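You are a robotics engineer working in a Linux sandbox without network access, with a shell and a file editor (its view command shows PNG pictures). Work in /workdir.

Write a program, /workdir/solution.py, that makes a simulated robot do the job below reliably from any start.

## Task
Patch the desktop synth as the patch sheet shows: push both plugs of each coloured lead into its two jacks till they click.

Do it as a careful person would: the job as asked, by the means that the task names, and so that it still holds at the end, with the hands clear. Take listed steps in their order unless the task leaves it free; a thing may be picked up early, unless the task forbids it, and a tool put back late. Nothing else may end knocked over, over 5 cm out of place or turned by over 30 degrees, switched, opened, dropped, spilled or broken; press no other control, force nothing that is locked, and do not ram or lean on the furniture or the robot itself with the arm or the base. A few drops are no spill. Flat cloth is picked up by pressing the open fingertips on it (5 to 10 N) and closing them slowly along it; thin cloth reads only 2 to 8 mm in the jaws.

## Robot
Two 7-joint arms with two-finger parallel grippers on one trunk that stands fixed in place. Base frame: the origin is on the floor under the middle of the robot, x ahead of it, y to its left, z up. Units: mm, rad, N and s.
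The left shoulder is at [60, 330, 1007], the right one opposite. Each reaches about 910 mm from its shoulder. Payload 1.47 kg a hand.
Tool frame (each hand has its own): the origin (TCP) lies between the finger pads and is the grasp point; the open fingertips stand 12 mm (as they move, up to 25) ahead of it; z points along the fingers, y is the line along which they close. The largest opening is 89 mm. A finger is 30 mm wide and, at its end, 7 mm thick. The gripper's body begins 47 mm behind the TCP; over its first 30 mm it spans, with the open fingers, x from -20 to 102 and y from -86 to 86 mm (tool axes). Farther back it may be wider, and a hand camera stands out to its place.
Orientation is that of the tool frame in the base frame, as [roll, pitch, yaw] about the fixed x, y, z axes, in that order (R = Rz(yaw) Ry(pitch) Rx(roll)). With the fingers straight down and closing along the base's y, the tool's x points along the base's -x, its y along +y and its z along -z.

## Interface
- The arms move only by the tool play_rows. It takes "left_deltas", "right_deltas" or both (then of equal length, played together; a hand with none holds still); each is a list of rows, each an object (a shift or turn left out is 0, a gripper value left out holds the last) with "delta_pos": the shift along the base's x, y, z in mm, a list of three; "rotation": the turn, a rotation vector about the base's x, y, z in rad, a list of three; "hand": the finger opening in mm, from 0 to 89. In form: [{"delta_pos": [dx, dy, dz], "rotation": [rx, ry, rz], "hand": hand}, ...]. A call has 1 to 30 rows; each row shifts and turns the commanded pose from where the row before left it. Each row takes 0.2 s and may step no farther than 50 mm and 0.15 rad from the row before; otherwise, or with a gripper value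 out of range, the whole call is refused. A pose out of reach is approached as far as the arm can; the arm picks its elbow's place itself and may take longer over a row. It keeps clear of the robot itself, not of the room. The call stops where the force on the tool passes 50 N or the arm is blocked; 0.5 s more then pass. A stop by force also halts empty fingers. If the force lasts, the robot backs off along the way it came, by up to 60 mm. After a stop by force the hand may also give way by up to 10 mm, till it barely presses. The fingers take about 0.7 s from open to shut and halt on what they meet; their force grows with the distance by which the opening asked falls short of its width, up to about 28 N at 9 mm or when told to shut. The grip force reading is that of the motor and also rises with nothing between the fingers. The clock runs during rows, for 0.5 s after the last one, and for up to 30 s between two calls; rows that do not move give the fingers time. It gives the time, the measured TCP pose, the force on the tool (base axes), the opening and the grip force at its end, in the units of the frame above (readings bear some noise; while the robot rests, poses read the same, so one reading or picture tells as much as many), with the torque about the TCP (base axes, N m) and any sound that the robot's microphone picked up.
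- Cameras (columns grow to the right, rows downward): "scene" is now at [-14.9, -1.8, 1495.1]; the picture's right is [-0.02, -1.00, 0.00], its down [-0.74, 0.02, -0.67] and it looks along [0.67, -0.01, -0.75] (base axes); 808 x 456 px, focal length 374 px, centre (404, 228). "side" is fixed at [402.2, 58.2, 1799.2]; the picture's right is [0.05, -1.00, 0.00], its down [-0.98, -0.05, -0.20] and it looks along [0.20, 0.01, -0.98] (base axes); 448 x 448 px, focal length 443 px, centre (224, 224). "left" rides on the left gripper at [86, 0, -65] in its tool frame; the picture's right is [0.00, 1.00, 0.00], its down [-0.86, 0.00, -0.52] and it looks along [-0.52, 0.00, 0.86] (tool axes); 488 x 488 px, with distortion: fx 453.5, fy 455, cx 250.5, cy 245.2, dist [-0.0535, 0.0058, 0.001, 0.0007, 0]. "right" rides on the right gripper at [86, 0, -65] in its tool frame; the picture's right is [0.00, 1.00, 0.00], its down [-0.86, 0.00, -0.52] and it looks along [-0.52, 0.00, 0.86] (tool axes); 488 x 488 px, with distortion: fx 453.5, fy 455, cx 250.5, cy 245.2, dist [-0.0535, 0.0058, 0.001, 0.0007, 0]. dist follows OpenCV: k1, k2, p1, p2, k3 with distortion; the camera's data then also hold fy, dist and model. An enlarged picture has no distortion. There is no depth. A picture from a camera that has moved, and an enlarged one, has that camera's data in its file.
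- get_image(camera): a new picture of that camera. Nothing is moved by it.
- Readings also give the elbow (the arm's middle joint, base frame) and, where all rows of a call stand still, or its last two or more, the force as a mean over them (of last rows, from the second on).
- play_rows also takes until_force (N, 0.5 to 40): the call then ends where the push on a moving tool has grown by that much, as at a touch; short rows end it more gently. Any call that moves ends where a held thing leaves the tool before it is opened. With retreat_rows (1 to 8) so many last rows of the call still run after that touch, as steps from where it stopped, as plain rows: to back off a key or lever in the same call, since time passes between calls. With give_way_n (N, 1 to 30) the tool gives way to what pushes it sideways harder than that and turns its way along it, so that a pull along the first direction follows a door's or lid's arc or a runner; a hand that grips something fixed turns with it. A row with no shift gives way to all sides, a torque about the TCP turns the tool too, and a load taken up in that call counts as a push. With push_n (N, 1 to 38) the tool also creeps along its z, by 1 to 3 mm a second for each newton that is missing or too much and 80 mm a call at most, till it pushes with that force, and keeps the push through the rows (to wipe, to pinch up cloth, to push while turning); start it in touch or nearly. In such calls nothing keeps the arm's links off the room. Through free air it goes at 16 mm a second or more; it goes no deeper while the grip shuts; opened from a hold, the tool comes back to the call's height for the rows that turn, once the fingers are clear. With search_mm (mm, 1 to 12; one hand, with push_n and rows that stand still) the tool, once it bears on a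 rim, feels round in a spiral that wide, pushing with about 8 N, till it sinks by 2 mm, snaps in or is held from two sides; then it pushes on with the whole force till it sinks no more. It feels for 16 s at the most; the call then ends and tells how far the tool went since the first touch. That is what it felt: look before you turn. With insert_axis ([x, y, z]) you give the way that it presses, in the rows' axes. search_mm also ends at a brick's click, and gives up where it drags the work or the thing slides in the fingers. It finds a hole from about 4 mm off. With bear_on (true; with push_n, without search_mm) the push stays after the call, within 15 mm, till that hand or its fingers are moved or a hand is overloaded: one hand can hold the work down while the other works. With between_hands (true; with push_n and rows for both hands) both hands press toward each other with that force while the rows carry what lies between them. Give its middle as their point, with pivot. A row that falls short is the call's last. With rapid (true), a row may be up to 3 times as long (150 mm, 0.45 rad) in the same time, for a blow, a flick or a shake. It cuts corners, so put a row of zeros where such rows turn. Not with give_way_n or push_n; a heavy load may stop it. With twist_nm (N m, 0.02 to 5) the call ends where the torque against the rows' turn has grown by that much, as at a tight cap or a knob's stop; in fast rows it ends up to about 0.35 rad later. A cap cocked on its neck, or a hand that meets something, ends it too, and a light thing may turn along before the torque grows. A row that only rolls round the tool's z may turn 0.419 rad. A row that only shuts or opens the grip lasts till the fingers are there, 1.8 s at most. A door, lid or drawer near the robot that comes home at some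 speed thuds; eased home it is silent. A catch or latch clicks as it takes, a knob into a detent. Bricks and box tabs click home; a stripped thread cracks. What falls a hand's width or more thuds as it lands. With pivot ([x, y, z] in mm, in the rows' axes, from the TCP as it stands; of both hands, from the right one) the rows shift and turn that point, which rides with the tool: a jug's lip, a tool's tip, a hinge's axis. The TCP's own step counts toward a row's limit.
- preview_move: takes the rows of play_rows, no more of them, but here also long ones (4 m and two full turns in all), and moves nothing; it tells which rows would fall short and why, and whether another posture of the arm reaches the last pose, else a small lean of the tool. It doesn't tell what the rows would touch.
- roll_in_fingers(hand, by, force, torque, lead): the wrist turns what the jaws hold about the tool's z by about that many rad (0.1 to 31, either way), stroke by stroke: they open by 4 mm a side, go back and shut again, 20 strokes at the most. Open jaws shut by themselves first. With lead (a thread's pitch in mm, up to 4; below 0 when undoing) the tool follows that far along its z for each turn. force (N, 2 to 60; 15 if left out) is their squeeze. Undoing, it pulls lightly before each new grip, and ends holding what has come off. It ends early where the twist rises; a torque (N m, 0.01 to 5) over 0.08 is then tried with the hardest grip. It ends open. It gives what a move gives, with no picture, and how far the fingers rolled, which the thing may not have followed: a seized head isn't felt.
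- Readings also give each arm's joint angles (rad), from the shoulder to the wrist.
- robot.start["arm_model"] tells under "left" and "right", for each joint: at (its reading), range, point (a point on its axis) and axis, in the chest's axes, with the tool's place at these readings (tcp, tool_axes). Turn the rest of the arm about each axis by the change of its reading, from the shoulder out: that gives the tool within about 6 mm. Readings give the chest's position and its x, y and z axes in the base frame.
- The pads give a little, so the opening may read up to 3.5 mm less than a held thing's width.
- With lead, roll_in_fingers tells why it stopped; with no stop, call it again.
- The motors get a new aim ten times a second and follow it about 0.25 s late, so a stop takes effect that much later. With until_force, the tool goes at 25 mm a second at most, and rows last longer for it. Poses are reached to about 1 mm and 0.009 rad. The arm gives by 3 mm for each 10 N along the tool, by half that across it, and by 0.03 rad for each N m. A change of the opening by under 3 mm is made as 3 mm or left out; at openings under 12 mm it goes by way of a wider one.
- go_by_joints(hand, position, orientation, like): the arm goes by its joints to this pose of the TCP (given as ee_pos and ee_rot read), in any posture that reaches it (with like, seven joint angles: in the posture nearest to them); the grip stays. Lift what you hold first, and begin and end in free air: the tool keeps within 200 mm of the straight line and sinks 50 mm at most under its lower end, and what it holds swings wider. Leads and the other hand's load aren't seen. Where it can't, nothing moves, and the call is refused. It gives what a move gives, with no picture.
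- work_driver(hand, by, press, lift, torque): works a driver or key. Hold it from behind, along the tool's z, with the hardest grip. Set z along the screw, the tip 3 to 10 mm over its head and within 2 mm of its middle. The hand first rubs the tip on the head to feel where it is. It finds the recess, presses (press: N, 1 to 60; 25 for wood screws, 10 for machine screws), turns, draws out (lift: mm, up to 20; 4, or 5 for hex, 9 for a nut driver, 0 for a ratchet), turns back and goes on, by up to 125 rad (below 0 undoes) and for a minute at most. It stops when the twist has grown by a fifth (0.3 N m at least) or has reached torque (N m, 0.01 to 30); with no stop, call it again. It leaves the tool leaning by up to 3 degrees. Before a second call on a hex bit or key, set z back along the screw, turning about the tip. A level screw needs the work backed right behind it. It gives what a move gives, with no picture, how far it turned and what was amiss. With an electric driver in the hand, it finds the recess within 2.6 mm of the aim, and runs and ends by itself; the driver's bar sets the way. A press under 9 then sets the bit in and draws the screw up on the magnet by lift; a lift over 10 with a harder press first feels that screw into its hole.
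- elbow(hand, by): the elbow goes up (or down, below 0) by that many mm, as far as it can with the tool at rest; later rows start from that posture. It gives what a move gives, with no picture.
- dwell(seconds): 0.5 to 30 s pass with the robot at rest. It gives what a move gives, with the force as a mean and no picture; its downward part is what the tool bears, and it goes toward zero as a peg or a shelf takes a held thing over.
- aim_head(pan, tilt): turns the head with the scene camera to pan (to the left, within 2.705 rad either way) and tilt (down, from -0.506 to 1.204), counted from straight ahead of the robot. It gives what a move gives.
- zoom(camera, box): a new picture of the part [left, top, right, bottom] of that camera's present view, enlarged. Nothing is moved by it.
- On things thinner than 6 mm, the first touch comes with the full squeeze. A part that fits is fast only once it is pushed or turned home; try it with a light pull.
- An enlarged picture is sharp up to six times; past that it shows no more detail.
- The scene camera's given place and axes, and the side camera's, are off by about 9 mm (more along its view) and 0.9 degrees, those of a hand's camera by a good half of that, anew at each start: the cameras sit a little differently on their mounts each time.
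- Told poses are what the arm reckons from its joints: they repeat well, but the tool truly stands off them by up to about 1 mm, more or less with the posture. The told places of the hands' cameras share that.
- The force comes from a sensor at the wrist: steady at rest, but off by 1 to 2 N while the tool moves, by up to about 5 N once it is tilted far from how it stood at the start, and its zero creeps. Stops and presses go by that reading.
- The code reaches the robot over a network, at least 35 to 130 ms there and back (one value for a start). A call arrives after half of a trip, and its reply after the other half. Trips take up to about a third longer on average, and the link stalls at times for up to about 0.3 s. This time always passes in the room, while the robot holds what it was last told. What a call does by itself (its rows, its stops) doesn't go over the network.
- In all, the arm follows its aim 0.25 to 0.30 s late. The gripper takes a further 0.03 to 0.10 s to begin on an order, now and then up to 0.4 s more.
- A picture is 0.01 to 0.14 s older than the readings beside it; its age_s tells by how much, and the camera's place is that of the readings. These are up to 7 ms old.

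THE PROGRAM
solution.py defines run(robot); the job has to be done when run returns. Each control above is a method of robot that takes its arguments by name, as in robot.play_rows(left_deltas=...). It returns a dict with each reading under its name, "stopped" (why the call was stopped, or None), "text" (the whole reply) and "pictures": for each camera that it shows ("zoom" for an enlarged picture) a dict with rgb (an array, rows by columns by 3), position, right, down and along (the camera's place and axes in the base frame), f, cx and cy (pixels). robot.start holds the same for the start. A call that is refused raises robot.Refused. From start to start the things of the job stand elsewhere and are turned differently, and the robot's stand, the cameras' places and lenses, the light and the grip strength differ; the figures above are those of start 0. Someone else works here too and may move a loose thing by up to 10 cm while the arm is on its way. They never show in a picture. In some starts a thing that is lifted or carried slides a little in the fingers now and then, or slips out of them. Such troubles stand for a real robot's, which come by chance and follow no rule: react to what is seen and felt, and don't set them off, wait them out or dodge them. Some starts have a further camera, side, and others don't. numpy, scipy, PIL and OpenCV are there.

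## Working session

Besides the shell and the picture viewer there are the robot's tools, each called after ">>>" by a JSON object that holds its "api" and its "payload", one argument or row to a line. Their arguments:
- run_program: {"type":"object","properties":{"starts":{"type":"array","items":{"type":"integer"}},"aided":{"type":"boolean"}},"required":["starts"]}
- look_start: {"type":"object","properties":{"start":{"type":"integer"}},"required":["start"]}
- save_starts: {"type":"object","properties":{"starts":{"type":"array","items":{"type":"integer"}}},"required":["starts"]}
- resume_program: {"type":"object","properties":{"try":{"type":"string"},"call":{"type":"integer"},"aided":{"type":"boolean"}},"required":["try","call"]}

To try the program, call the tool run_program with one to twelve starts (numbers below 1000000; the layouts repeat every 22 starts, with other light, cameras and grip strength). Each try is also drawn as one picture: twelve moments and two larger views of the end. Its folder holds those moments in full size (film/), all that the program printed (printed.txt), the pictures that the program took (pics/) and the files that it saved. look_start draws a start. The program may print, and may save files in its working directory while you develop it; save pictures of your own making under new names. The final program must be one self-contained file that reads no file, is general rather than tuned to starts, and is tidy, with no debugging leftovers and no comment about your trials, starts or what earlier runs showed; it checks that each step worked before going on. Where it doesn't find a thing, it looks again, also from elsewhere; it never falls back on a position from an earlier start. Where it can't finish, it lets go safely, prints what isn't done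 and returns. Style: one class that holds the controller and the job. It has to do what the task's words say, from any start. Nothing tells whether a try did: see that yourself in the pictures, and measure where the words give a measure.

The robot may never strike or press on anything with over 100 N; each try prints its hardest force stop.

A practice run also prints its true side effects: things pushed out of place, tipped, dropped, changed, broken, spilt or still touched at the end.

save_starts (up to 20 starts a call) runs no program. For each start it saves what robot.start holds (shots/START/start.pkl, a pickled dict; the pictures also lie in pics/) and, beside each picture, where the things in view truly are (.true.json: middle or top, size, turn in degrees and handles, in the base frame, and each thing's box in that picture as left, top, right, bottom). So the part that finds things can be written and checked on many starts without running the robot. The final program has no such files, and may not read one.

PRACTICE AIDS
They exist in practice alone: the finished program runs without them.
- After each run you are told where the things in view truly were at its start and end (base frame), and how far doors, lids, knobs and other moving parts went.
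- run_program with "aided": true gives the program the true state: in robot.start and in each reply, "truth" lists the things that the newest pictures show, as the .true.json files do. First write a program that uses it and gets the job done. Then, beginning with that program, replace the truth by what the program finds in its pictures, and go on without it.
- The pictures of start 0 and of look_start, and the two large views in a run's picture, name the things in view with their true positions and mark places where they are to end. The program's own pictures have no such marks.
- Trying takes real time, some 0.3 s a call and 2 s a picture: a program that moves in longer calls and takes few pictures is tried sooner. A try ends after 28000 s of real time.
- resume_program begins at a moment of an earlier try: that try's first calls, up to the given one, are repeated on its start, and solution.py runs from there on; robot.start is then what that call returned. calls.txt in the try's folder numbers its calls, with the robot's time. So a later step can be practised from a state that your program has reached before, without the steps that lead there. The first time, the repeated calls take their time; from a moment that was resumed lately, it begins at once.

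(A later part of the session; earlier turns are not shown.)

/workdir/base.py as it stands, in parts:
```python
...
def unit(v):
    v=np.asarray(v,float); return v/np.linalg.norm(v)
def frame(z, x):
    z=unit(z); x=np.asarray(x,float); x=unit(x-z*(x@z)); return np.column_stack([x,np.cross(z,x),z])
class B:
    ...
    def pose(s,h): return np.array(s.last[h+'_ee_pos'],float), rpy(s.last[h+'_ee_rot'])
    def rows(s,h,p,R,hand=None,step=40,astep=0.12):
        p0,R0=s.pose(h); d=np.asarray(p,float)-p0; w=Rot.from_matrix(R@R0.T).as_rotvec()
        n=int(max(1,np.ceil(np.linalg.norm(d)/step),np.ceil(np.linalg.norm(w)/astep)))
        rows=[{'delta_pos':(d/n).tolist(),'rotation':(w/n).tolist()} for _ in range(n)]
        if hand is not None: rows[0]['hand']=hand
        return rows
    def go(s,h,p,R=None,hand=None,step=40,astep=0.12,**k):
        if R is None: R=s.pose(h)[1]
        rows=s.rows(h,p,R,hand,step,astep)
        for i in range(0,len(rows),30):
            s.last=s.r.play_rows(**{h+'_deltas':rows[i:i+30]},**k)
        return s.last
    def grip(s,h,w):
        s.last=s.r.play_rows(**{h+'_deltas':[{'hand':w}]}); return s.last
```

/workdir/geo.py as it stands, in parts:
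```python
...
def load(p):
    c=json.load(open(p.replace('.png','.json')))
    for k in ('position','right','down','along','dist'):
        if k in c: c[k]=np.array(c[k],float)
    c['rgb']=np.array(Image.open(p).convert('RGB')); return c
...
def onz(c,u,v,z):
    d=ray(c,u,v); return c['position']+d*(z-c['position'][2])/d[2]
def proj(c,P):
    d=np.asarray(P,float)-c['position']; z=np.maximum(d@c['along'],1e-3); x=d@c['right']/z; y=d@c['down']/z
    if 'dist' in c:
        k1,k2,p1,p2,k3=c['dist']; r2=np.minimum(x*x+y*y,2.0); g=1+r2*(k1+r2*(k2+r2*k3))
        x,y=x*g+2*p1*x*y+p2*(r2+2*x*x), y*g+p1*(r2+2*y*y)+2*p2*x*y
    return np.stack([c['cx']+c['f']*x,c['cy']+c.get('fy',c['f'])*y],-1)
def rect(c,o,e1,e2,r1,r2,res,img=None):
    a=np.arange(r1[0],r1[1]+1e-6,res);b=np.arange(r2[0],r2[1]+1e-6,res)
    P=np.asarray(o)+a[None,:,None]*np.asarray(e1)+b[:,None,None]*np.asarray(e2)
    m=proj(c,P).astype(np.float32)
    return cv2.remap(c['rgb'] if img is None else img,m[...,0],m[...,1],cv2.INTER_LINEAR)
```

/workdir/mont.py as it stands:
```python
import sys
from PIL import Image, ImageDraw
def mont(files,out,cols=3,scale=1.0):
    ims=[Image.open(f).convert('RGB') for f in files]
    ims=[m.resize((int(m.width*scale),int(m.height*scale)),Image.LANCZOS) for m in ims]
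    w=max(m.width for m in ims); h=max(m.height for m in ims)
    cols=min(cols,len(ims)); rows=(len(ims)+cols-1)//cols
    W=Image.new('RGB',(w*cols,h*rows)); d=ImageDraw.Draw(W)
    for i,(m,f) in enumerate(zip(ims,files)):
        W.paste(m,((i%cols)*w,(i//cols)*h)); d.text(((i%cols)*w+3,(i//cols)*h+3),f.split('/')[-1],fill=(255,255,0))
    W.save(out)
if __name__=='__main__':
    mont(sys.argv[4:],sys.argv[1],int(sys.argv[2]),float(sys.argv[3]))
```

View /workdir/v/a.png

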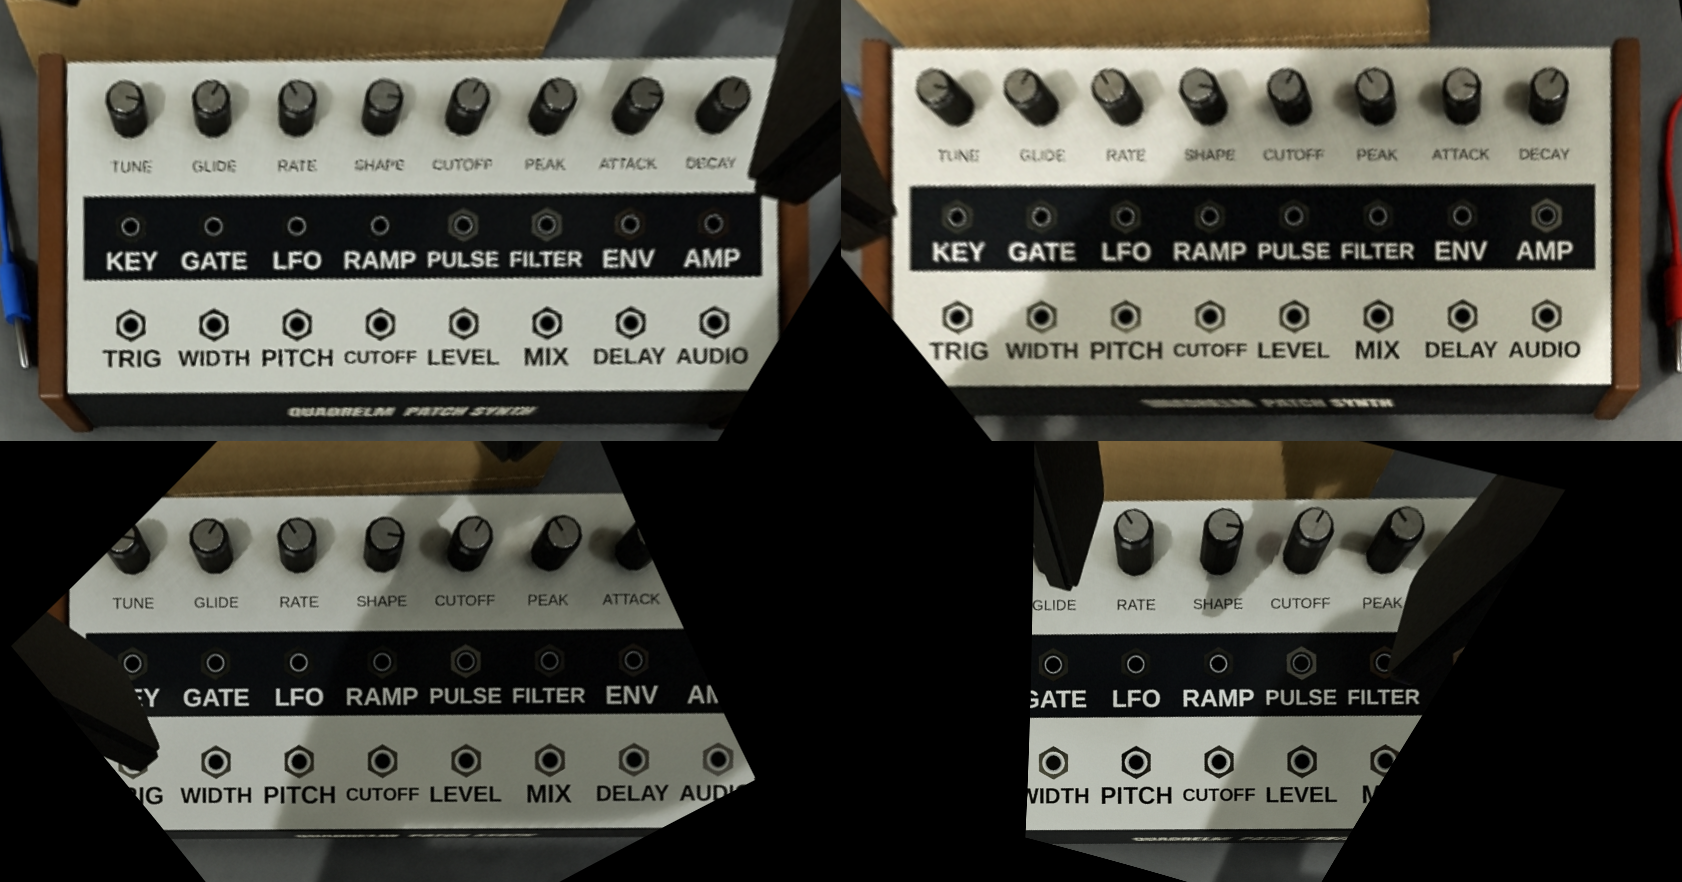

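View /workdir/v/b.png

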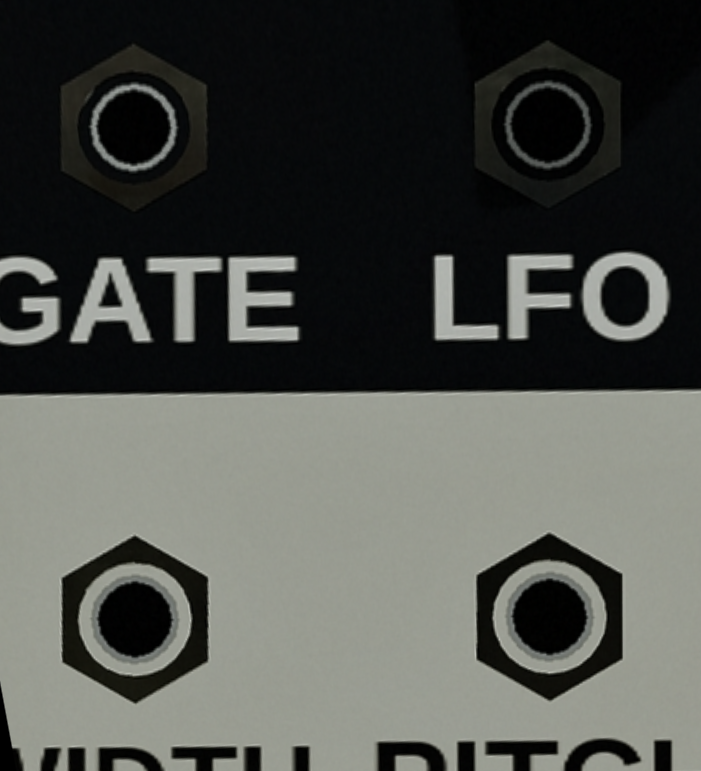

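```bash
cd /workdir; cat > jack.py <<'EOF'
from geo import *
from scipy.optimize import least_squares
from scipy.spatial.transform import Rotation as Rot
JU=np.array([(k-3.5)*42. for k in range(8)]*2); JV=np.array([0.]*8+[50.]*8)
def axes(yaw):
    v=np.array([np.cos(yaw),np.sin(yaw),0]); return np.array([v[1],-v[0],0]),v
def templates(res):
    out=[]
    for R,prof in ((9,[0,.7,1,.3,1]),(6,[0,.7,.05,.1,.05])):
        n=int(R/res); g=(np.arange(-n*4-1.5,n*4+2)/4)*res; r=np.hypot(*np.meshgrid(g,g))
        t=np.array(prof)[np.digitize(r,[3.8,4.4,5.6,7.7])].astype(np.float32)
        out.append(cv2.GaussianBlur(cv2.resize(t,(2*n+1,2*n+1),interpolation=cv2.INTER_AREA),(0,0),0.4/res))
    return out
def find_jacks(c,S,span=18,res=0.4):
    u,v=axes(S[3]); g=cv2.cvtColor(c['rgb'],cv2.COLOR_RGB2GRAY).astype(np.float32)
    im=rect(c,S[:3],u,v,(-190,190),(-40,90),res,g)
    maps=[]
    for t in templates(res):
        m=cv2.matchTemplate(im+np.random.default_rng(0).normal(0,1,im.shape).astype(np.float32),t,cv2.TM_CCOEFF_NORMED); maps.append(np.pad(m,t.shape[0]//2))
    n=int(span/res); cols=np.rint((JU+190)/res).astype(int); rows=np.rint((JV+40)/res).astype(int)
    wide=[np.clip(cv2.dilate(m,np.ones((9,9)))-0.4,0,1) for m in maps]
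    tot=sum(wide[k//8][rows[k]-n:rows[k]+n+1,cols[k]-n:cols[k]+n+1] for k in range(16))
    tot=cv2.blur(tot,(5,5))
    dr,dc=np.array(np.unravel_index(tot.argmax(),tot.shape))-n
    out=[]
    for k in range(16):
        m=maps[k//8]; r,q=rows[k]+dr,cols[k]+dc; w=m[r-9:r+10,q-9:q+10]; i,j=np.unravel_index(w.argmax(),w.shape); r+=i-9;q+=j-9
        if m[r,q]<(0.65 if k<8 else 0.6) or min(i,j)==0 or max(i,j)==18: continue
        sub=lambda a,b,c_:0.5*(a-c_)/(a-2*b+c_)
        P=S[:3]+u*((q+sub(*m[r,q-1:q+2]))*res-190)+v*((r+sub(*m[r-1:r+2,q]))*res-40)
        out.append((k,proj(c,P),m[r,q]))
    return out
def fix(c,x):
    C=np.column_stack([c['right'],c['down'],c['along']]); D=C@Rot.from_rotvec(x[3:6]).as_matrix()
    return dict(c,position=c['position']+C@x[:3],right=D[:,0],down=D[:,1],along=D[:,2])
def jacks(S,pu=1,pv=1):
    u,v=axes(S[3]); return S[:3]+np.outer(JU*pu,u)+np.outer(JV*pv,v)
if __name__=='__main__':
    import glob
    np.set_printoptions(precision=2,suppress=True,linewidth=150)
    S0=np.array([673,18,786,np.radians(-4.2)])
    for h in ('left','right'):
        obs=[]
        for f in sorted(glob.glob(f'runs/005_start0/pics/*_{h}.png'))[1:9]:
            c=load(f); o=find_jacks(c,S0); obs.append((c,o)); print(f[-13:],len(o),np.array([x[2] for x in o]))
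        for free in (0,1):
            def res(x,ret=False):
                J=jacks(x[:4],*(x[10:12] if free else (1,1)))
                r=[(proj(fix(c,x[4:10]),J[[k for k,_,_ in o]])-np.array([p for _,p,_ in o])) for c,o in obs]
                return r if ret else np.concatenate([a.ravel() for a in r])
            s=least_squares(res,np.r_[S0,np.zeros(6),1,1],x_scale=[1,1,1,.003,1,1,1,.003,.003,.003,.003,.003])
            x=s.x; print(h,x[:3],np.degrees(x[3]),x[4:7],np.degrees(x[7:10]),x[10]*42,x[11]*50)
            print('  ',[ (np.round(a.mean(0),2).tolist(),round(float(a.std(0).mean()),2)) for a in res(x,True)])
EOF
python3 jack.py; python3 -c "
from geo import *
np.set_printoptions(precision=1,suppress=True)
P='runs/005_start0/pics/'
a=load(P+'043_right.png');b=load(P+'046_right.png');s=load(P+'048_scene.png');d=load(P+'000_side.png')
import mont
mont.mont([P+'043_right.png',P+'046_right.png',P+'048_scene.png'],'v/a.png',3)
"
```

```text
/003_left.png 16 [0.95 0.94 0.95 0.94 0.95 0.93 0.95 0.94 0.88 0.87 0.87 0.87 0.86 0.82 0.83 0.87]
/006_left.png 16 [0.95 0.95 0.95 0.94 0.94 0.95 0.95 0.96 0.9  0.89 0.87 0.88 0.87 0.85 0.89 0.86]
/008_left.png 15 [0.95 0.94 0.94 0.95 0.94 0.92 0.96 0.96 0.88 0.88 0.87 0.88 0.88 0.88 0.83]
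/010_left.png 14 [0.94 0.91 0.94 0.96 0.97 0.97 0.95 0.88 0.92 0.91 0.88 0.74 0.92 0.91]
/013_left.png 13 [0.83 0.93 0.9  0.95 0.95 0.96 0.94 0.94 0.92 0.93 0.76 0.94 0.9 ]
/015_left.png 9 [0.93 0.93 0.95 0.91 0.94 0.94 0.76 0.78 0.72]
/018_left.png 10 [0.9  0.93 0.93 0.93 0.92 0.95 0.87 0.75 0.78 0.81]
/020_left.png 9 [0.95 0.91 0.91 0.94 0.9  0.89 0.89 0.61 0.78]
left [673.58  18.34 788.69] -4.186427055501297 [-0.36  1.08 -4.34] [-0.33  0.37  0.16] 42.0 50.0
   [([0.14, 0.16], 0.1), ([-0.3, 0.08], 0.05), ([-0.08, 0.13], 0.05), ([-0.34, -0.12], 0.14), ([-0.16, 0.03], 0.13), ([0.19, -0.42], 0.13), ([1.54, -0.41], 0.2), ([-0.63, 0.39], 0.12)]
left [673.62  18.39 788.69] -4.194106078831825 [-0.37  1.08 -3.92] [-0.33  0.37  0.17] 41.9262724890281 49.905698567275294
   [([0.14, 0.16], 0.07), ([-0.3, 0.08], 0.07), ([-0.08, 0.14], 0.08), ([-0.35, -0.13], 0.14), ([-0.17, 0.03], 0.13), ([0.17, -0.41], 0.14), ([1.54, -0.41], 0.2), ([-0.62, 0.39], 0.08)]
024_right.png 16 [0.95 0.95 0.95 0.96 0.97 0.95 0.95 0.95 0.84 0.86 0.87 0.87 0.88 0.85 0.9  0.64]
027_right.png 16 [0.96 0.93 0.93 0.95 0.96 0.96 0.96 0.96 0.86 0.86 0.85 0.88 0.88 0.86 0.88 0.7 ]
029_right.png 16 [0.95 0.94 0.94 0.95 0.96 0.95 0.96 0.96 0.85 0.88 0.85 0.88 0.86 0.9  0.91 0.73]
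031_right.png 13 [0.86 0.86 0.95 0.95 0.96 0.96 0.91 0.9  0.64 0.84 0.94 0.94 0.77]
034_right.png 13 [0.87 0.92 0.95 0.95 0.94 0.95 0.9  0.65 0.81 0.87 0.92 0.73 0.95]
036_right.png 10 [0.87 0.94 0.95 0.94 0.94 0.93 0.94 0.79 0.77 0.65]
039_right.png 8 [0.94 0.94 0.94 0.96 0.95 0.94 0.61 0.86]
041_right.png 10 [0.68 0.94 0.93 0.93 0.95 0.74 0.81 0.92 0.91 0.66]
right [674.36  20.05 787.78] -4.044965359264768 [-2.16 -1.3  -1.66] [-0.13  0.08 -0.23] 42.0 50.0
   [([-0.26, -0.01], 0.09), ([0.1, 0.25], 0.1), ([-0.08, 0.1], 0.07), ([0.89, -1.28], 0.15), ([-0.27, 0.79], 0.18), ([-0.43, -0.5], 0.25), ([-0.0, 0.4], 0.23), ([-0.06, 0.33], 0.18)]
right [674.24  20.11 787.77] -4.004998452223304 [-2.14 -1.39 -2.15] [-0.15  0.08 -0.27] 42.072969077623455 50.2416530030551
   [([-0.26, -0.02], 0.06), ([0.1, 0.24], 0.07), ([-0.08, 0.09], 0.06), ([0.87, -1.26], 0.17), ([-0.27, 0.78], 0.2), ([-0.43, -0.5], 0.23), ([0.01, 0.37], 0.25), ([-0.05, 0.37], 0.19)]
```

View /workdir/v/a.png

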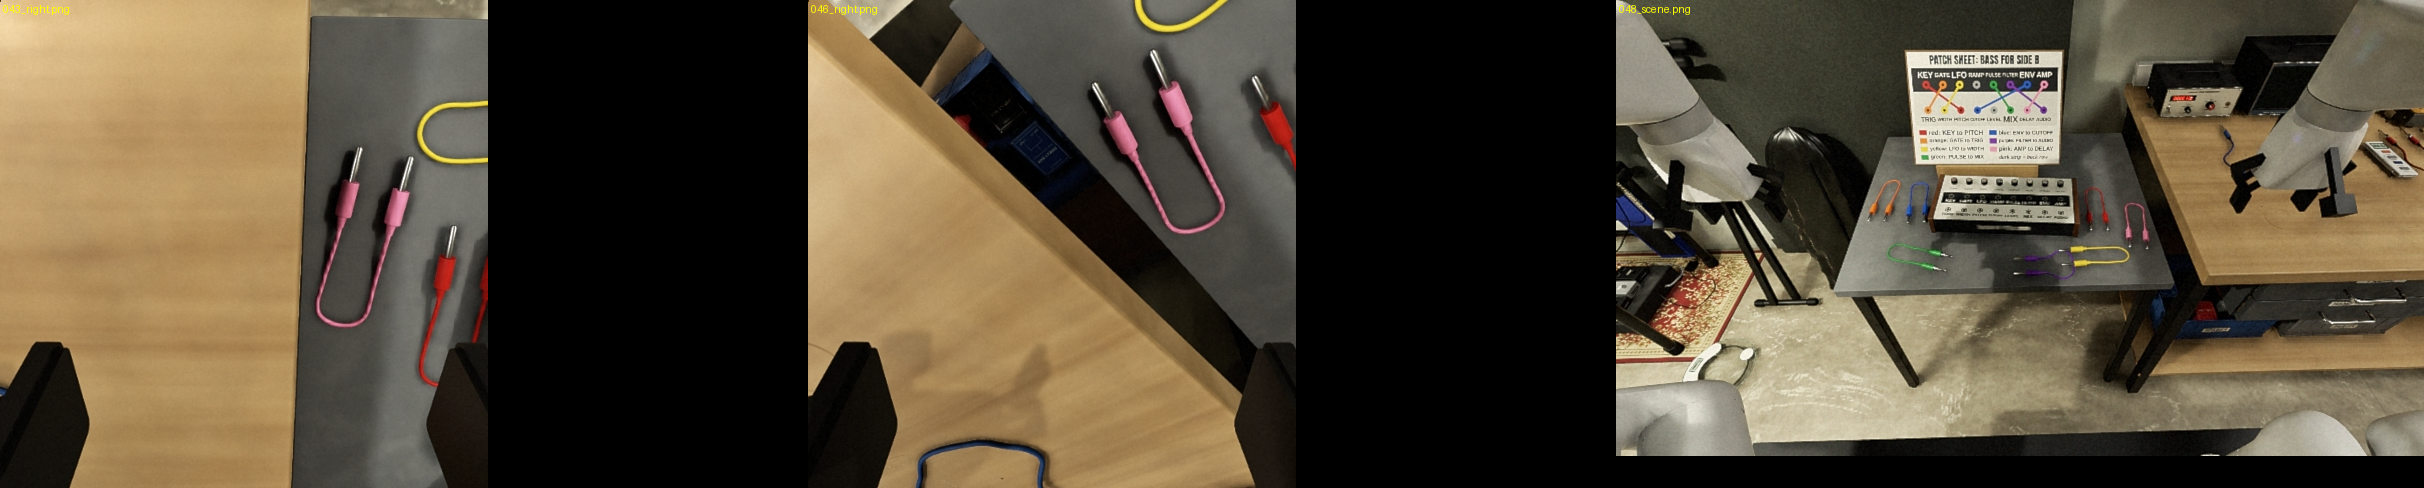

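```bash
cd /workdir; python3 -c "
from geo import *
np.set_printoptions(precision=1,suppress=True)
P='runs/005_start0/pics/'
a=load(P+'043_right.png');b=load(P+'046_right.png');s=load(P+'048_scene.png')
for z in (860,880,900,920):
  print(z,onz(a,310,20,z),onz(a,291,480,z),onz(b,0,58,z),onz(b,425,425,z),onz(s,2207-1616,275,z),onz(s,2125-1616,88,z))
print('table',onz(a,330,17,730),onz(a,480,20,730),onz(b,950-808,8,730),onz(b,1245-808,335,730))
"; cat base.py | head -5; ls
```

```text
860 [ 500.  -399.4  860. ] [ 801.2 -400.1  860. ] [ 454.9 -401.2  860. ] [ 840.2 -402.4  860. ] [ 416.5 -393.4  860. ] [1188.7 -385.9  860. ]
880 [ 502.4 -401.8  880. ] [ 779.4 -402.5  880. ] [ 457.3 -388.8  880. ] [ 801.6 -389.9  880. ] [ 402.9 -381.   880. ] [1150.8 -373.8  880. ]
900 [ 504.8 -404.3  900. ] [ 757.6 -404.9  900. ] [ 459.7 -376.4  900. ] [ 763.  -377.4  900. ] [ 389.3 -368.7  900. ] [1112.9 -361.7  900. ]
920 [ 507.2 -406.8  920. ] [ 735.8 -407.4  920. ] [ 462.  -364.1  920. ] [ 724.4 -364.9  920. ] [ 375.7 -356.4  920. ] [1075.  -349.6  920. ]
table [ 482.2 -368.   730. ] [ 482.5 -251.3  730. ] [ 483.9 -382.7  730. ] [ 915.  -383.9  730. ]
import numpy as np, cv2, time, pickle
from scipy.spatial.transform import Rotation as Rot

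def rpy(r): return Rot.from_euler('xyz', r).as_matrix()
def unit(v):
base.py
geo.py
jack.py
kin.py
mont.py
pics
runs
shots
solution.py
start0
v
```

```bash
cd /workdir; python3 -c "
from jack import *
np.set_printoptions(precision=1,suppress=True)
g=fix(load('runs/003_start0/pics/013_left.png'),np.r_[-0.36,1.08,-4.34,np.radians([-0.33,0.37,0.16])])
for p in [(132,662),(230,667),(220,706),(319,693),(312,730),(341,719)]: print(p,onz(g,p[0],p[1]-488,737))
"
cat base.py > solution.py; cat >> solution.py <<'EOF'
UP=np.array([0,0,1.])
def zoom_at(robot,cam,p,half):
    c=robot.get_image(camera=cam)['pictures'][cam]
    d=np.asarray(p,float)-c['position']; z=d@c['along']
    u=c['cx']+c['f']*(d@c['right'])/z; v=c['cy']+c['f']*(d@c['down'])/z; h=c['f']*half/z
    H,W=c['rgb'].shape[:2]
    cl=lambda a,m:int(min(max(a,0),m))
    return robot.zoom(camera=cam,box=[cl(u-h*W/H,W-20),cl(v-h,H-20),cl(u+h*W/H,W),cl(v+h,H)])
def brief(b,h,tag=''):
    r=b.last
    extra=[l for l in r['text'].split('\n') if not any(l.startswith(k) for k in ('time_s','left_','right_','chest','head','left joints','right joints'))]
    print(tag,r['time_s'],r[h+'_ee_pos'],r[h+'_wrist_force'],r[h+'_ft_torque'],r[h+'_width'],r[h+'_finger_force'],extra)
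def tool(a,side,th):
    # a: pin direction, side: direction (normal to a) in which the gripper body leans
    return frame(a*np.cos(th)-side*np.sin(th),a*np.sin(th)+side*np.cos(th))
def jack(k,row):
    y=np.radians(-4.186); v=np.array([np.cos(y),np.sin(y),0]); u=np.array([v[1],-v[0],0])
    return np.array([673.58,18.34,788.5])+u*(k-3.5)*42+v*50*row
def run(robot):
    b=B(robot); h='left'
    sh=np.array([534.0,191.0,737.]); a=unit([-0.288,-0.958,0]); th=np.radians(35)
    R=tool(a,UP,th)
    tcp=sh-a*20-UP*6-R[:,2]*25+R[:,0]*15
    b.go('right',[450,-300,1000],frame([0.45,0.8,-0.4],[0,0,1]))
    b.go(h,tcp+UP*120,R,hand=24); b.go(h,tcp+UP*12,R)
    b.go(h,tcp-UP*8,R,step=3,until_force=3); brief(b,h,'touch %s'%tcp)
    b.go(h,b.pose(h)[0]+UP*1.5,R); b.grip(h,0); brief(b,h,'grip')
    robot.get_image(camera=h); robot.zoom(camera=h,box=[110,180,390,460])
    p,R=b.pose(h); sh_t=R.T@(sh-p); sh_t[1]=0; print('shoulder in tool',sh_t)
    b.go(h,p+UP*230,R,step=25)
    J=jack(5,0); side=unit([-1,0.5,0]); R2=tool(-UP,side,th)
    b.go(h,np.array([560,60,1000]),R2,step=25); brief(b,h); print(b.last['left_joint angles'])
    robot.get_image(camera='right')
    b.go(h,np.array([520,60,950])-R2@sh_t,R2,step=10)
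    robot.get_image(camera='right')
    b.go(h,np.array([600,10,870])-R2@sh_t,R2,step=10)
    robot.get_image(camera='right')
    b.go(h,J+UP*45-R2@sh_t,R2,step=10)
    b.go(h,J+UP*34-R2@sh_t,R2,step=10)
    b.go(h,J+UP*34-R2@sh_t,R2,step=10);brief(b,h,'above %s'%(J+UP*34-R2@sh_t))
    robot.get_image(camera=h); robot.zoom(camera=h,box=[110,130,390,410]); zoom_at(robot,'right',J,80)
    for i in range(22):
        b.last=robot.play_rows(left_deltas=[{'delta_pos':[0,0,-2]},{},{}]); brief(b,h,'in %d'%(2*i+2))
        if i in (3,10): robot.get_image(camera=h)
        if b.last['left_wrist_force'][2]>30 or b.last['stopped']: break
    robot.get_image(camera=h); zoom_at(robot,'right',J,80)
    b.go(h,b.pose(h)[0]+UP*3); b.grip(h,22); brief(b,h)
    b.go(h,b.pose(h)[0]-R2[:,2]*120,step=20); brief(b,h)
    robot.get_image(camera=h); robot.get_image(camera='right')
    b.go(h,[400,400,1050],frame([0,0,-1],[-1,0,0]))
    zoom_at(robot,'scene',J,170)
EOF
```

```text
(132, 662) [526.6 162.6 737. ]
(230, 667) [528.5 193.4 737. ]
(220, 706) [542.4 189.8 737. ]
(319, 693) [537.7 222.2 737. ]
(312, 730) [551.8 220.9 737. ]
(341, 719) [547.5 230.4 737. ]
```

>>> {"api": "run_program", "payload": {
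  "starts": [0]
}}

```text
start 0: the program ran to its end; ended at 62 s after 57 calls; force stops 0; side effects: none; picture: runs/006_start0/film.png
truly, at the start (base frame, mm): red patch lead middle [769.0, -237.0, 733.0]; red patch plug middle [682.0, -211.0, 737.0], turned -45.0 degrees; red patch plug middle [680.0, -255.0, 737.0], turned 68.0 degrees; orange patch lead middle [820.0, 361.0, 733.0]; orange patch plug middle [733.0, 390.0, 737.0], turned -66.0 degrees; orange patch plug middle [730.0, 346.0, 737.0], turned 21.0 degrees; yellow patch lead middle [567.0, -243.0, 733.0]; yellow patch plug middle [583.0, -153.0, 737.0], turned -12.0 degrees; yellow patch plug middle [539.0, -157.0, 737.0], turned -41.0 degrees; green patch lead middle [586.0, 274.0, 733.0]; green patch plug middle [537.0, 197.0, 737.0], turned -2.0 degrees; green patch plug middle [579.0, 184.0, 737.0], turned 146.0 degrees; blue patch lead middle [810.0, 272.0, 733.0]; blue patch plug middle [721.0, 286.0, 737.0], turned -68.0 degrees; blue patch plug middle [725.0, 242.0, 737.0], turned 78.0 degrees; purple patch lead middle [541.0, -117.0, 733.0]
truly, at the end (base frame, mm): red patch lead middle [769.0, -237.0, 733.0]; red patch plug middle [682.0, -211.0, 737.0], turned -45.0 degrees; red patch plug middle [680.0, -255.0, 737.0], turned 68.0 degrees; orange patch lead middle [820.0, 361.0, 733.0]; orange patch plug middle [733.0, 390.0, 737.0], turned -66.0 degrees; orange patch plug middle [730.0, 346.0, 737.0], turned 21.0 degrees; yellow patch lead middle [567.0, -243.0, 733.0]; yellow patch plug middle [583.0, -153.0, 737.0], turned -12.0 degrees; yellow patch plug middle [539.0, -157.0, 737.0], turned -41.0 degrees; green patch lead middle [692.0,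 -45.0, 816.0]; green patch plug middle [670.0, -44.0, 804.0], turned 147.0 degrees; green patch plug middle [613.0, -6.0, 756.0], turned -140.0 degrees; blue patch lead middle [810.0, 272.0, 733.0]; blue patch plug middle [721.0, 286.0, 737.0], turned -68.0 degrees; blue patch plug middle [725.0, 242.0, 737.0], turned 78.0 degrees; purple patch lead middle [541.0, -117.0, 733.0]
orce on the tool changed by as much as was asked; the commanded pose now lies on the row's line, as far along as the tool got"]
grip 12.4 [542.3, 221.5, 758.2] [-0.6, -0.3, 0.9] [0.13, -0.08, 0.07] 14.1 27.7 []
shoulder in tool [ 0.83313211  0.         38.04164477]
 19.4 [559.0, 60.1, 999.8] [0.3, 0.4, 0.0] [-0.03, 0.09, -0.05] 14.1 27.5 []
[0.74, -0.031, -0.243, 2.239, -0.099, 0.33, -3.026]
above [650.07554423 -35.03903663 854.13975603] 29.1 [649.4, -34.9, 853.6] [0.2, 0.3, 0.3] [0.0, 0.08, -0.02] 14.1 28.0 []
in 2 30.4 [649.4, -34.9, 851.6] [0.3, 0.4, 0.2] [-0.02, 0.08, -0.04] 14.1 27.6 []
in 4 31.6 [649.6, -35.0, 849.7] [0.2, 0.5, 0.3] [-0.03, 0.08, -0.04] 14.1 28.1 []
in 6 32.7 [649.3, -34.9, 847.5] [0.2, 0.4, 0.4] [-0.01, 0.08, -0.03] 14.1 28.4 []
in 8 33.9 [649.5, -34.8, 845.9] [0.8, 0.3, 0.9] [-0.02, 0.05, -0.03] 14.1 28.0 []
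in 10 35.1 [650.5, -34.7, 843.9] [1.4, 0.2, 0.6] [-0.01, 0.02, -0.02] 14.1 27.3 []
in 12 36.2 [650.4, -34.7, 841.2] [0.5, 0.4, 0.0] [-0.01, 0.04, -0.02] 14.1 27.9 []
in 14 37.4 [650.3, -34.6, 840.1] [0.4, 0.3, 0.2] [0.0, 0.07, -0.02] 14.1 27.7 []
in 16 38.5 [650.6, -34.7, 838.4] [0.6, 0.5, 1.0] [-0.02, 0.05, -0.03] 14.1 28.0 []
in 18 39.7 [650.4, -34.5, 837.3] [0.4, 0.8, 3.2] [-0.03, 0.02, -0.03] 14.1 28.2 []
in 20 40.8 [650.1, -34.7, 836.3] [-0.7, 1.3, 5.2] [0.03, 0.06, -0.01] 14.1 27.1 []
in 22 42.0 [650.5, -34.8, 834.7] [-0.7, 1.2, 4.9] [0.0, 0.02, 0.0] 14.1 27.8 []
in 24 43.2 [650.5, -34.6, 832.4] [-0.4, 1.1, 4.5] [-0.01, 0.02, -0.02] 14.1 28.0 []
in 26 44.3 [650.5, -34.7, 830.7] [-0.4, 1.4, 4.6] [-0.03, 0.02, -0.04] 14.1 28.1 []
in 28 45.5 [650.4, -34.7, 830.3] [-0.5, 2.1, 6.2] [-0.04, -0.03, -0.04] 14.1 28.4 []
in 30 46.6 [650.9, -34.8, 830.0] [-0.8, 2.3, 7.7] [0.01, -0.01, -0.01] 14.1 28.5 []
in 32 47.8 [651.2, -35.0, 829.5] [-1.5, 2.8, 9.7] [-0.01, -0.03, -0.01] 14.1 27.6 []
in 34 48.9 [650.9, -35.2, 829.2] [-3.7, 4.2, 12.6] [-0.04, -0.07, 0.0] 14.1 28.2 []
in 36 50.0 [651.0, -35.1, 829.1] [-4.7, 4.8, 13.8] [-0.06, -0.1, 0.0] 14.1 28.0 []
in 38 51.2 [651.2, -35.1, 828.9] [-6.1, 5.6, 16.2] [-0.09, -0.12, 0.0] 14.1 27.4 []
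in 40 52.4 [651.2, -35.1, 828.8] [-6.2, 5.7, 17.9] [-0.1, -0.17, 0.02] 14.1 28.0 []
in 42 53.5 [651.6, -34.9, 828.8] [-7.5, 6.6, 20.3] [-0.1, -0.18, 0.01] 14.1 28.3 []
in 44 54.6 [651.7, -35.0, 828.6] [-9.0, 7.6, 22.7] [-0.11, -0.27, 0.03] 14.1 28.0 []
 56.9 [652.3, -34.7, 828.3] [0.3, 0.2, 0.2] [-0.02, 0.05, -0.03] 21.8 0.2 []
 58.7 [588.2, -3.4, 910.0] [0.1, 0.9, 0.0] [-0.09, 0.02, -0.07] 21.8 0.0 []
```

```bash
cd /workdir; R=runs/006_start0; head -2 $R/printed.txt | cut -c1-200; python3 mont.py v/a.png 5 0.75 $(ls $R/pics/*.png | tail -n +5 | grep -v scene | head -n -1); ls $R/pics/*.png | tail -1
```

```text
touch [543.1767965  221.52559392 757.62669157] 10.5 [543.1, 221.5, 757.0] [-0.8, 0.0, 1.4] [0.12, -0.08, 0.06] 23.7 0.1 ["stopped in row 7 (left hand): the force on the tool changed by as much as was 
grip 12.4 [542.3, 221.5, 758.2] [-0.6, -0.3, 0.9] [0.13, -0.08, 0.07] 14.1 27.7 []
runs/006_start0/pics/067_zoom.png
```

View /workdir/v/a.png

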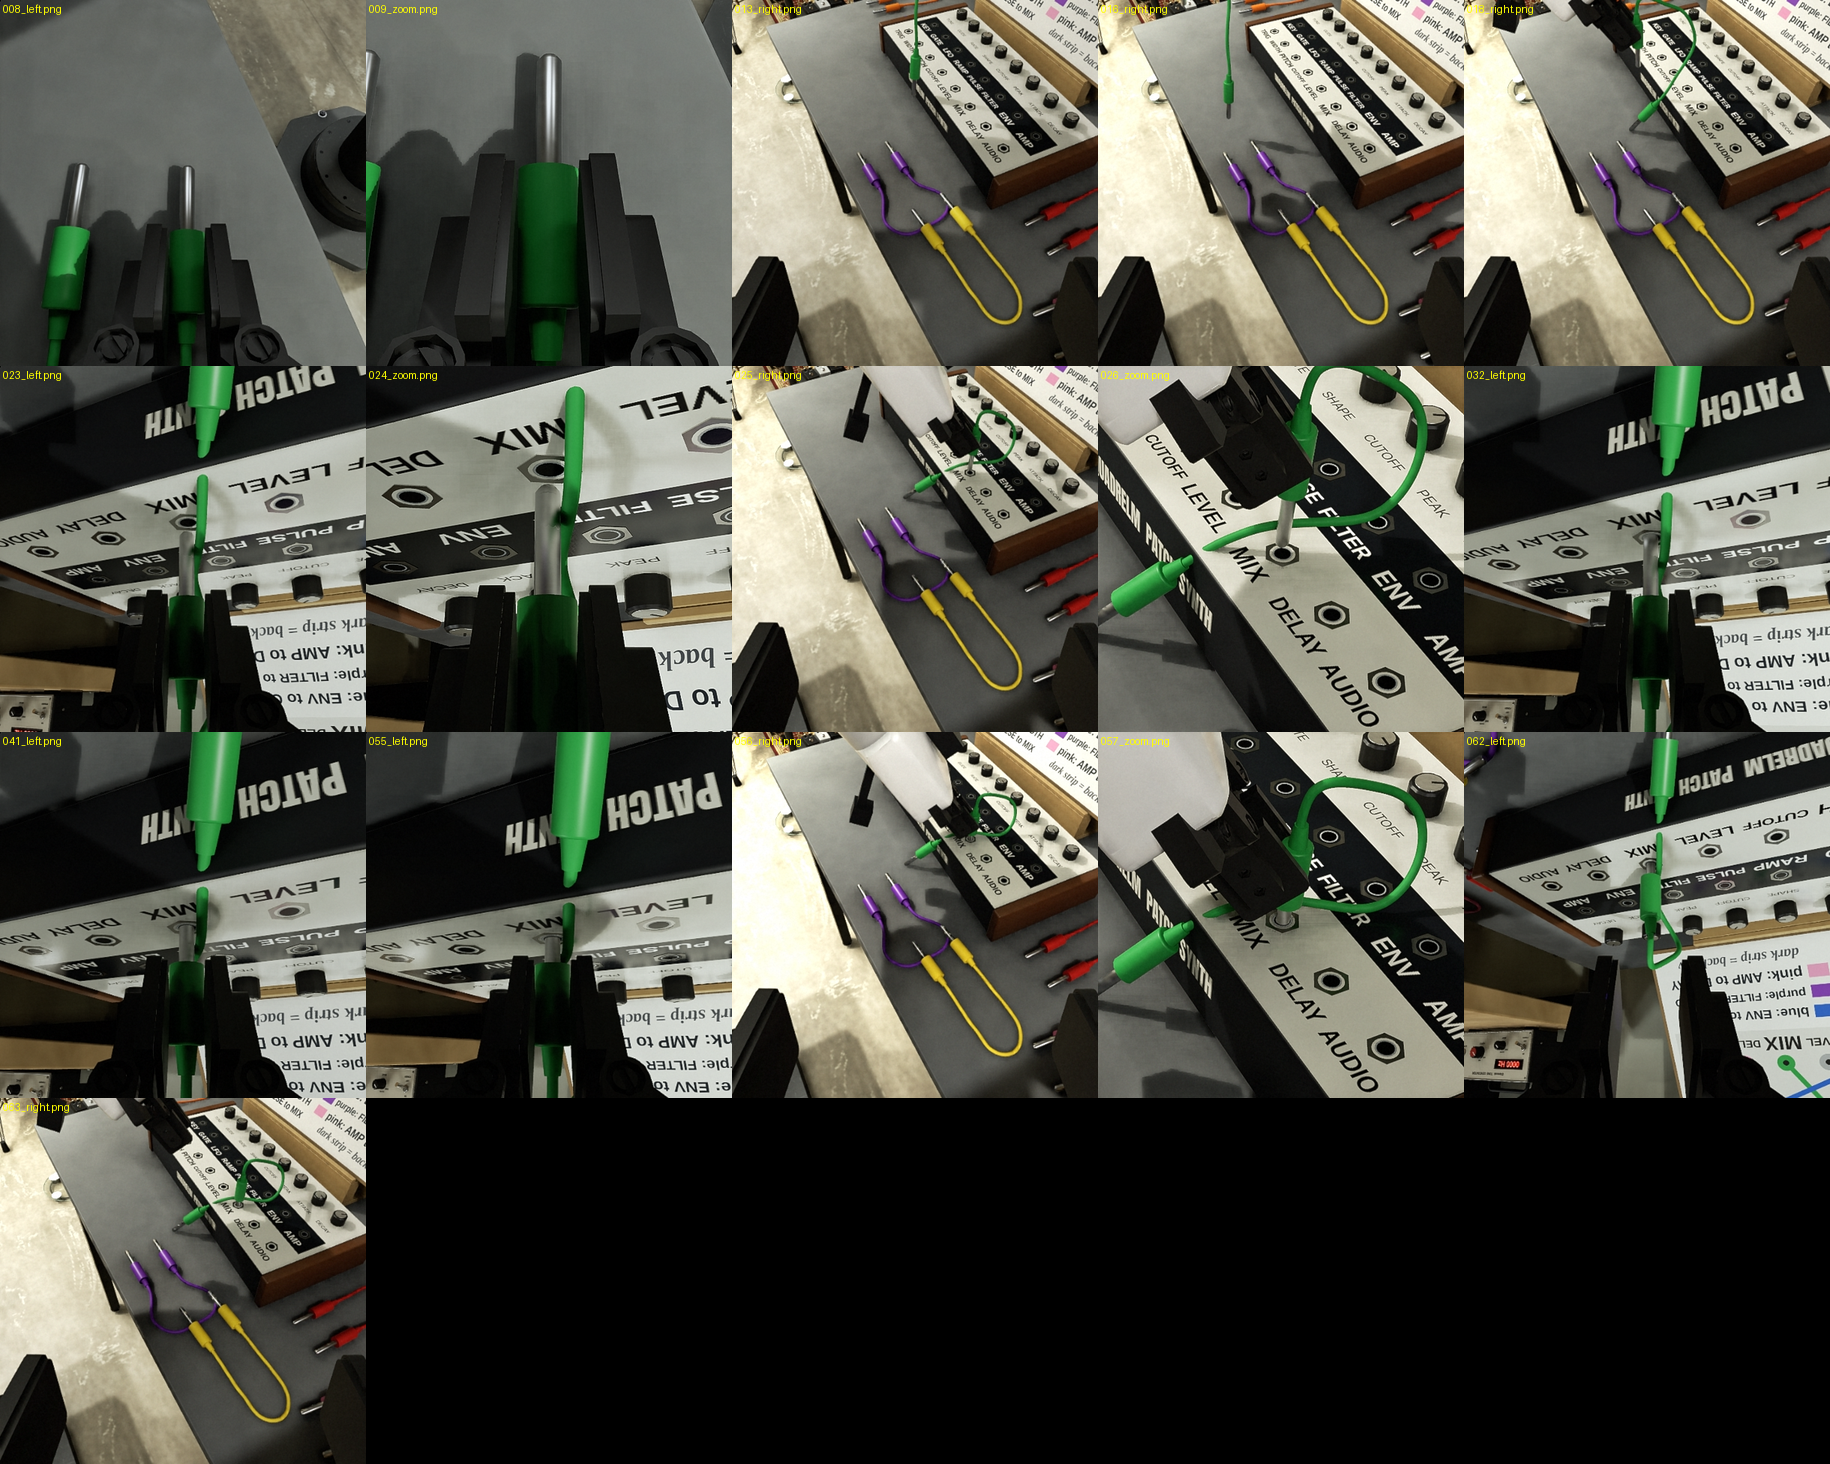

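```bash
cd /workdir; cat > colstat.py <<'EOF'
from geo import *
import glob, colorsys
from PIL import ImageDraw
# hue/saturation of every saturated blob near a true lead, after white balance on the grey pixels
H=np.zeros((400,1440,3),np.uint8)
for i in range(22):
    for h in ('left','right'):
        c=load(f'shots/{i}/pics/000_{h}.png'); im=cv2.GaussianBlur(c['rgb'],(0,0),0.8).astype(np.float32)+1
        th=json.load(open(f'shots/{i}/pics/000_{h}.true.json'))['things']
        pts=np.array([t['centre'] for t in th if 'centre' in t]) if th else np.zeros((0,3))
        if not len(pts): continue
        mx=im.max(2);sat=1-im.min(2)/mx
        v,u=np.mgrid[:488,:488]; d=c['right']*((u-c['cx'])/c['f'])[...,None]+c['down']*((v-c['cy'])/c['f'])[...,None]+c['along']
        P=c['position']+d*((735-c['position'][2])/d[...,2:])
        near=np.min(np.linalg.norm(P[:,:,None,:2]-pts[:,:2],axis=-1),-1)
        g=(near<60)&(sat<0.3)&(mx>30)
        if g.sum()<500: continue
        wb=np.median(im[g]/im[g].mean(1,keepdims=True),0)
        print(i,h,wb.round(2),int(np.median(mx[g])),end=' | ')
        im/=wb; hsv=cv2.cvtColor(im/255,cv2.COLOR_RGB2HSV)
        m=cv2.erode(((hsv[...,1]>0.25)&(mx>25)&(near<150)).astype(np.uint8),np.ones((7,7)))>0
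        x=(((hsv[m][:,0]+60)%360)*4).astype(int).clip(0,1439); y=(399-hsv[m][:,1]*399).astype(int)
        H[y,x]=np.clip(im[m],0,255)
im=Image.fromarray(H); d=ImageDraw.Draw(im)
for hh in range(-60,300,20): d.text(((hh+60)*4,388),str(hh),fill=(255,255,255))
im.save('v/a.png')
EOF
python3 colstat.py
```

```text
0 left [0.99 1.03 0.97] 91 | 0 right [1.02 1.02 0.96] 92 | 1 left [1.09 1.03 0.88] 88 | 1 right [1.05 1.04 0.91] 87 | 2 left [1.07 1.03 0.9 ] 83 | 2 right [1.06 1.02 0.93] 99 | 3 left [1.07 1.02 0.9 ] 96 | 3 right [1.04 1.   0.96] 74 | 4 left [1.03 1.   0.97] 82 | 4 right [1.07 0.99 0.94] 74 | 5 left [1.07 1.01 0.91] 101 | 5 right [1.04 1.01 0.96] 88 | 6 left [1.05 1.02 0.93] 106 | 6 right [1.09 1.01 0.9 ] 94 | 7 left [1.04 1.01 0.94] 96 | 7 right [0.99 1.02 0.99] 82 | 8 left [1.04 1.04 0.92] 82 | 8 right [1.09 1.03 0.88] 61 | 9 left [1.04 1.03 0.93] 106 | 10 left [1.01 1.03 0.96] 56 | 10 right [0.96 1.03 1.01] 81 | 11 left [0.99 1.02 0.98] 82 | 11 right [1.01 1.01 0.98] 61 | 12 left [1.02 1.02 0.96] 95 | 12 right [1.07 1.   0.93] 89 | 13 left [0.99 1.01 1.  ] 117 | 13 right [1.01 0.99 1.  ] 92 | 14 left [1.05 1.03 0.93] 126 | 14 right [1.   1.03 0.97] 90 | 15 left [0.99 1.02 0.99] 85 | 15 right [1.   0.99 1.  ] 75 | 16 left [1.05 1.03 0.92] 82 | 16 right [1.05 1.02 0.92] 73 | 17 left [1.   1.02 0.98] 92 | 17 right [1.06 1.01 0.93] 67 | 18 left [0.99 1.03 0.98] 93 | 18 right [1.   1.04 0.96] 73 | 19 left [1.05 1.   0.94] 109 | 19 right [1.02 1.   0.97] 83 | 20 left [1.12 1.02 0.85] 144 | 20 right [1.08 1.02 0.9 ] 78 | 21 left [1.01 1.   0.99] 103 | 21 right [0.96 1.   1.04] 72 | 
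```

View /workdir/v/a.png

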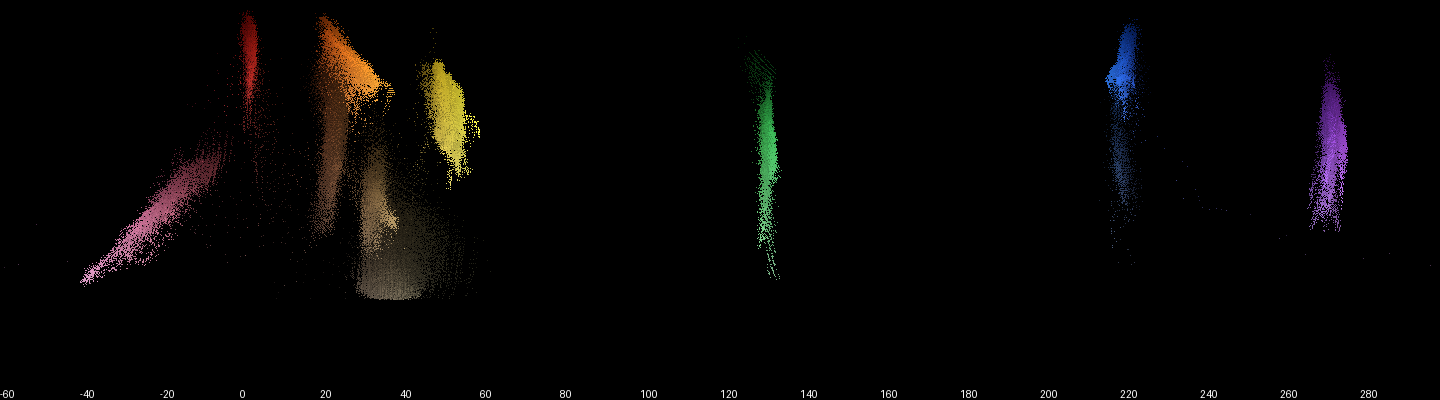

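```bash
cd /workdir; sed -n '/^UP=/,/^def run/p' solution.py | head -n -1 > base2.py; cat base.py base2.py > solution.py; cat >> solution.py <<'EOF'
def run(robot):
    b=B(robot); h='left'
    b.go('right',[400,-400,1080],frame([0,0,-1],[-1,0,0]))
    cam=np.array([-15,-2,1495.]); p=np.array([520,60,1000.]); d=unit(p-cam)
    z=unit(np.cross(d,UP))
    for R in (frame(z,-d),frame(z,np.cross(z,d))):
        b.go(h,p,R,hand=24); print(b.pose(h)); zoom_at(robot,'scene',p-z*80,130)
    sh=np.array([535.0,191.5,737.]); a=unit([-0.288,-0.958,0]); th=np.radians(27)
    R=tool(a,UP,th)
    tcp=sh-a*22-UP*6-R[:,2]*25+R[:,0]*15
    b.go(h,tcp+UP*120,R,hand=24); b.go(h,tcp+UP*12,R)
    b.go('right',[450,-300,1000],frame([0.45,0.8,-0.4],[0,0,1]))
    b.go(h,tcp-UP*8,R,step=3,until_force=3); brief(b,h,'touch %s'%tcp)
    b.go(h,b.pose(h)[0]+UP*1.0,R); b.grip(h,0); brief(b,h,'grip')
    robot.get_image(camera=h); robot.zoom(camera=h,box=[160,270,340,450])
    p,R=b.pose(h); sh_t=R.T@(sh-p); sh_t[1]=0; print('shoulder in tool',sh_t)
    b.go(h,p+UP*230,R,step=25)
    J=jack(3,0); side=unit([-1,0.35,0]); R2=tool(-UP,side,th)
    b.go(h,np.array([500,-80,970])-R2@sh_t,R2,step=25); brief(b,h); print(b.last['left_joint angles'])
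    robot.get_image(camera='right'); robot.zoom(camera=h,box=[160,270,340,450])
    b.go(h,np.array([500,-80,920])-R2@sh_t,R2,step=10)
    b.go(h,np.array([600,-10,850])-R2@sh_t,R2,step=10)
    robot.get_image(camera='right')
    b.go(h,J+UP*36-R2@sh_t,R2,step=10)
    robot.get_image(camera='right')
    for off in ([0,2,0],[0,-2,0],[2,0,0],[-2,0,0],[0,3,0],[0,-3,0],[3,0,0],[-3,0,0],[0,4.5,0]):
        b.go(h,J+off+UP*34-R2@sh_t,R2,step=10); b.go(h,J+off+UP*34-R2@sh_t,R2,step=10)
        p=b.pose(h)[0]; b.go(h,p-UP*12,R2,step=1.5,until_force=4); 
        q=b.pose(h)[0]+R2@sh_t-J; print(off,(p+R2@sh_t-J).round(1),q.round(1),b.last['left_wrist_force'],b.last['stopped'])
        b.go(h,p,R2,step=5)
    b.go(h,J+[0,3.5,0]+UP*31-R2@sh_t,R2,step=10)
    b.last=robot.play_rows(left_deltas=[{}]*3,push_n=12,search_mm=5,insert_axis=[0,0,-1]); brief(b,h,'search'); print((b.pose(h)[0]+R2@sh_t-J).round(1))
    robot.get_image(camera=h); zoom_at(robot,'right',J,80)
    for i in range(16):
        b.last=robot.play_rows(left_deltas=[{'delta_pos':[0,0,-2]},{},{}]); brief(b,h,'in %s'%(b.pose(h)[0]+R2@sh_t-J).round(1))
        if b.last['left_wrist_force'][2]>33 or b.last['stopped']: break
    robot.get_image(camera=h); zoom_at(robot,'right',J,80)
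    b.go(h,b.pose(h)[0]+UP*1); b.grip(h,22); brief(b,h)
    b.go(h,b.pose(h)[0]-R2[:,2]*120,step=20); brief(b,h)
    robot.get_image(camera=h); robot.get_image(camera='right')
    b.go(h,[400,400,1050],frame([0,0,-1],[-1,0,0]))
    zoom_at(robot,'scene',J,170)
EOF
```

```text
(no output)
```

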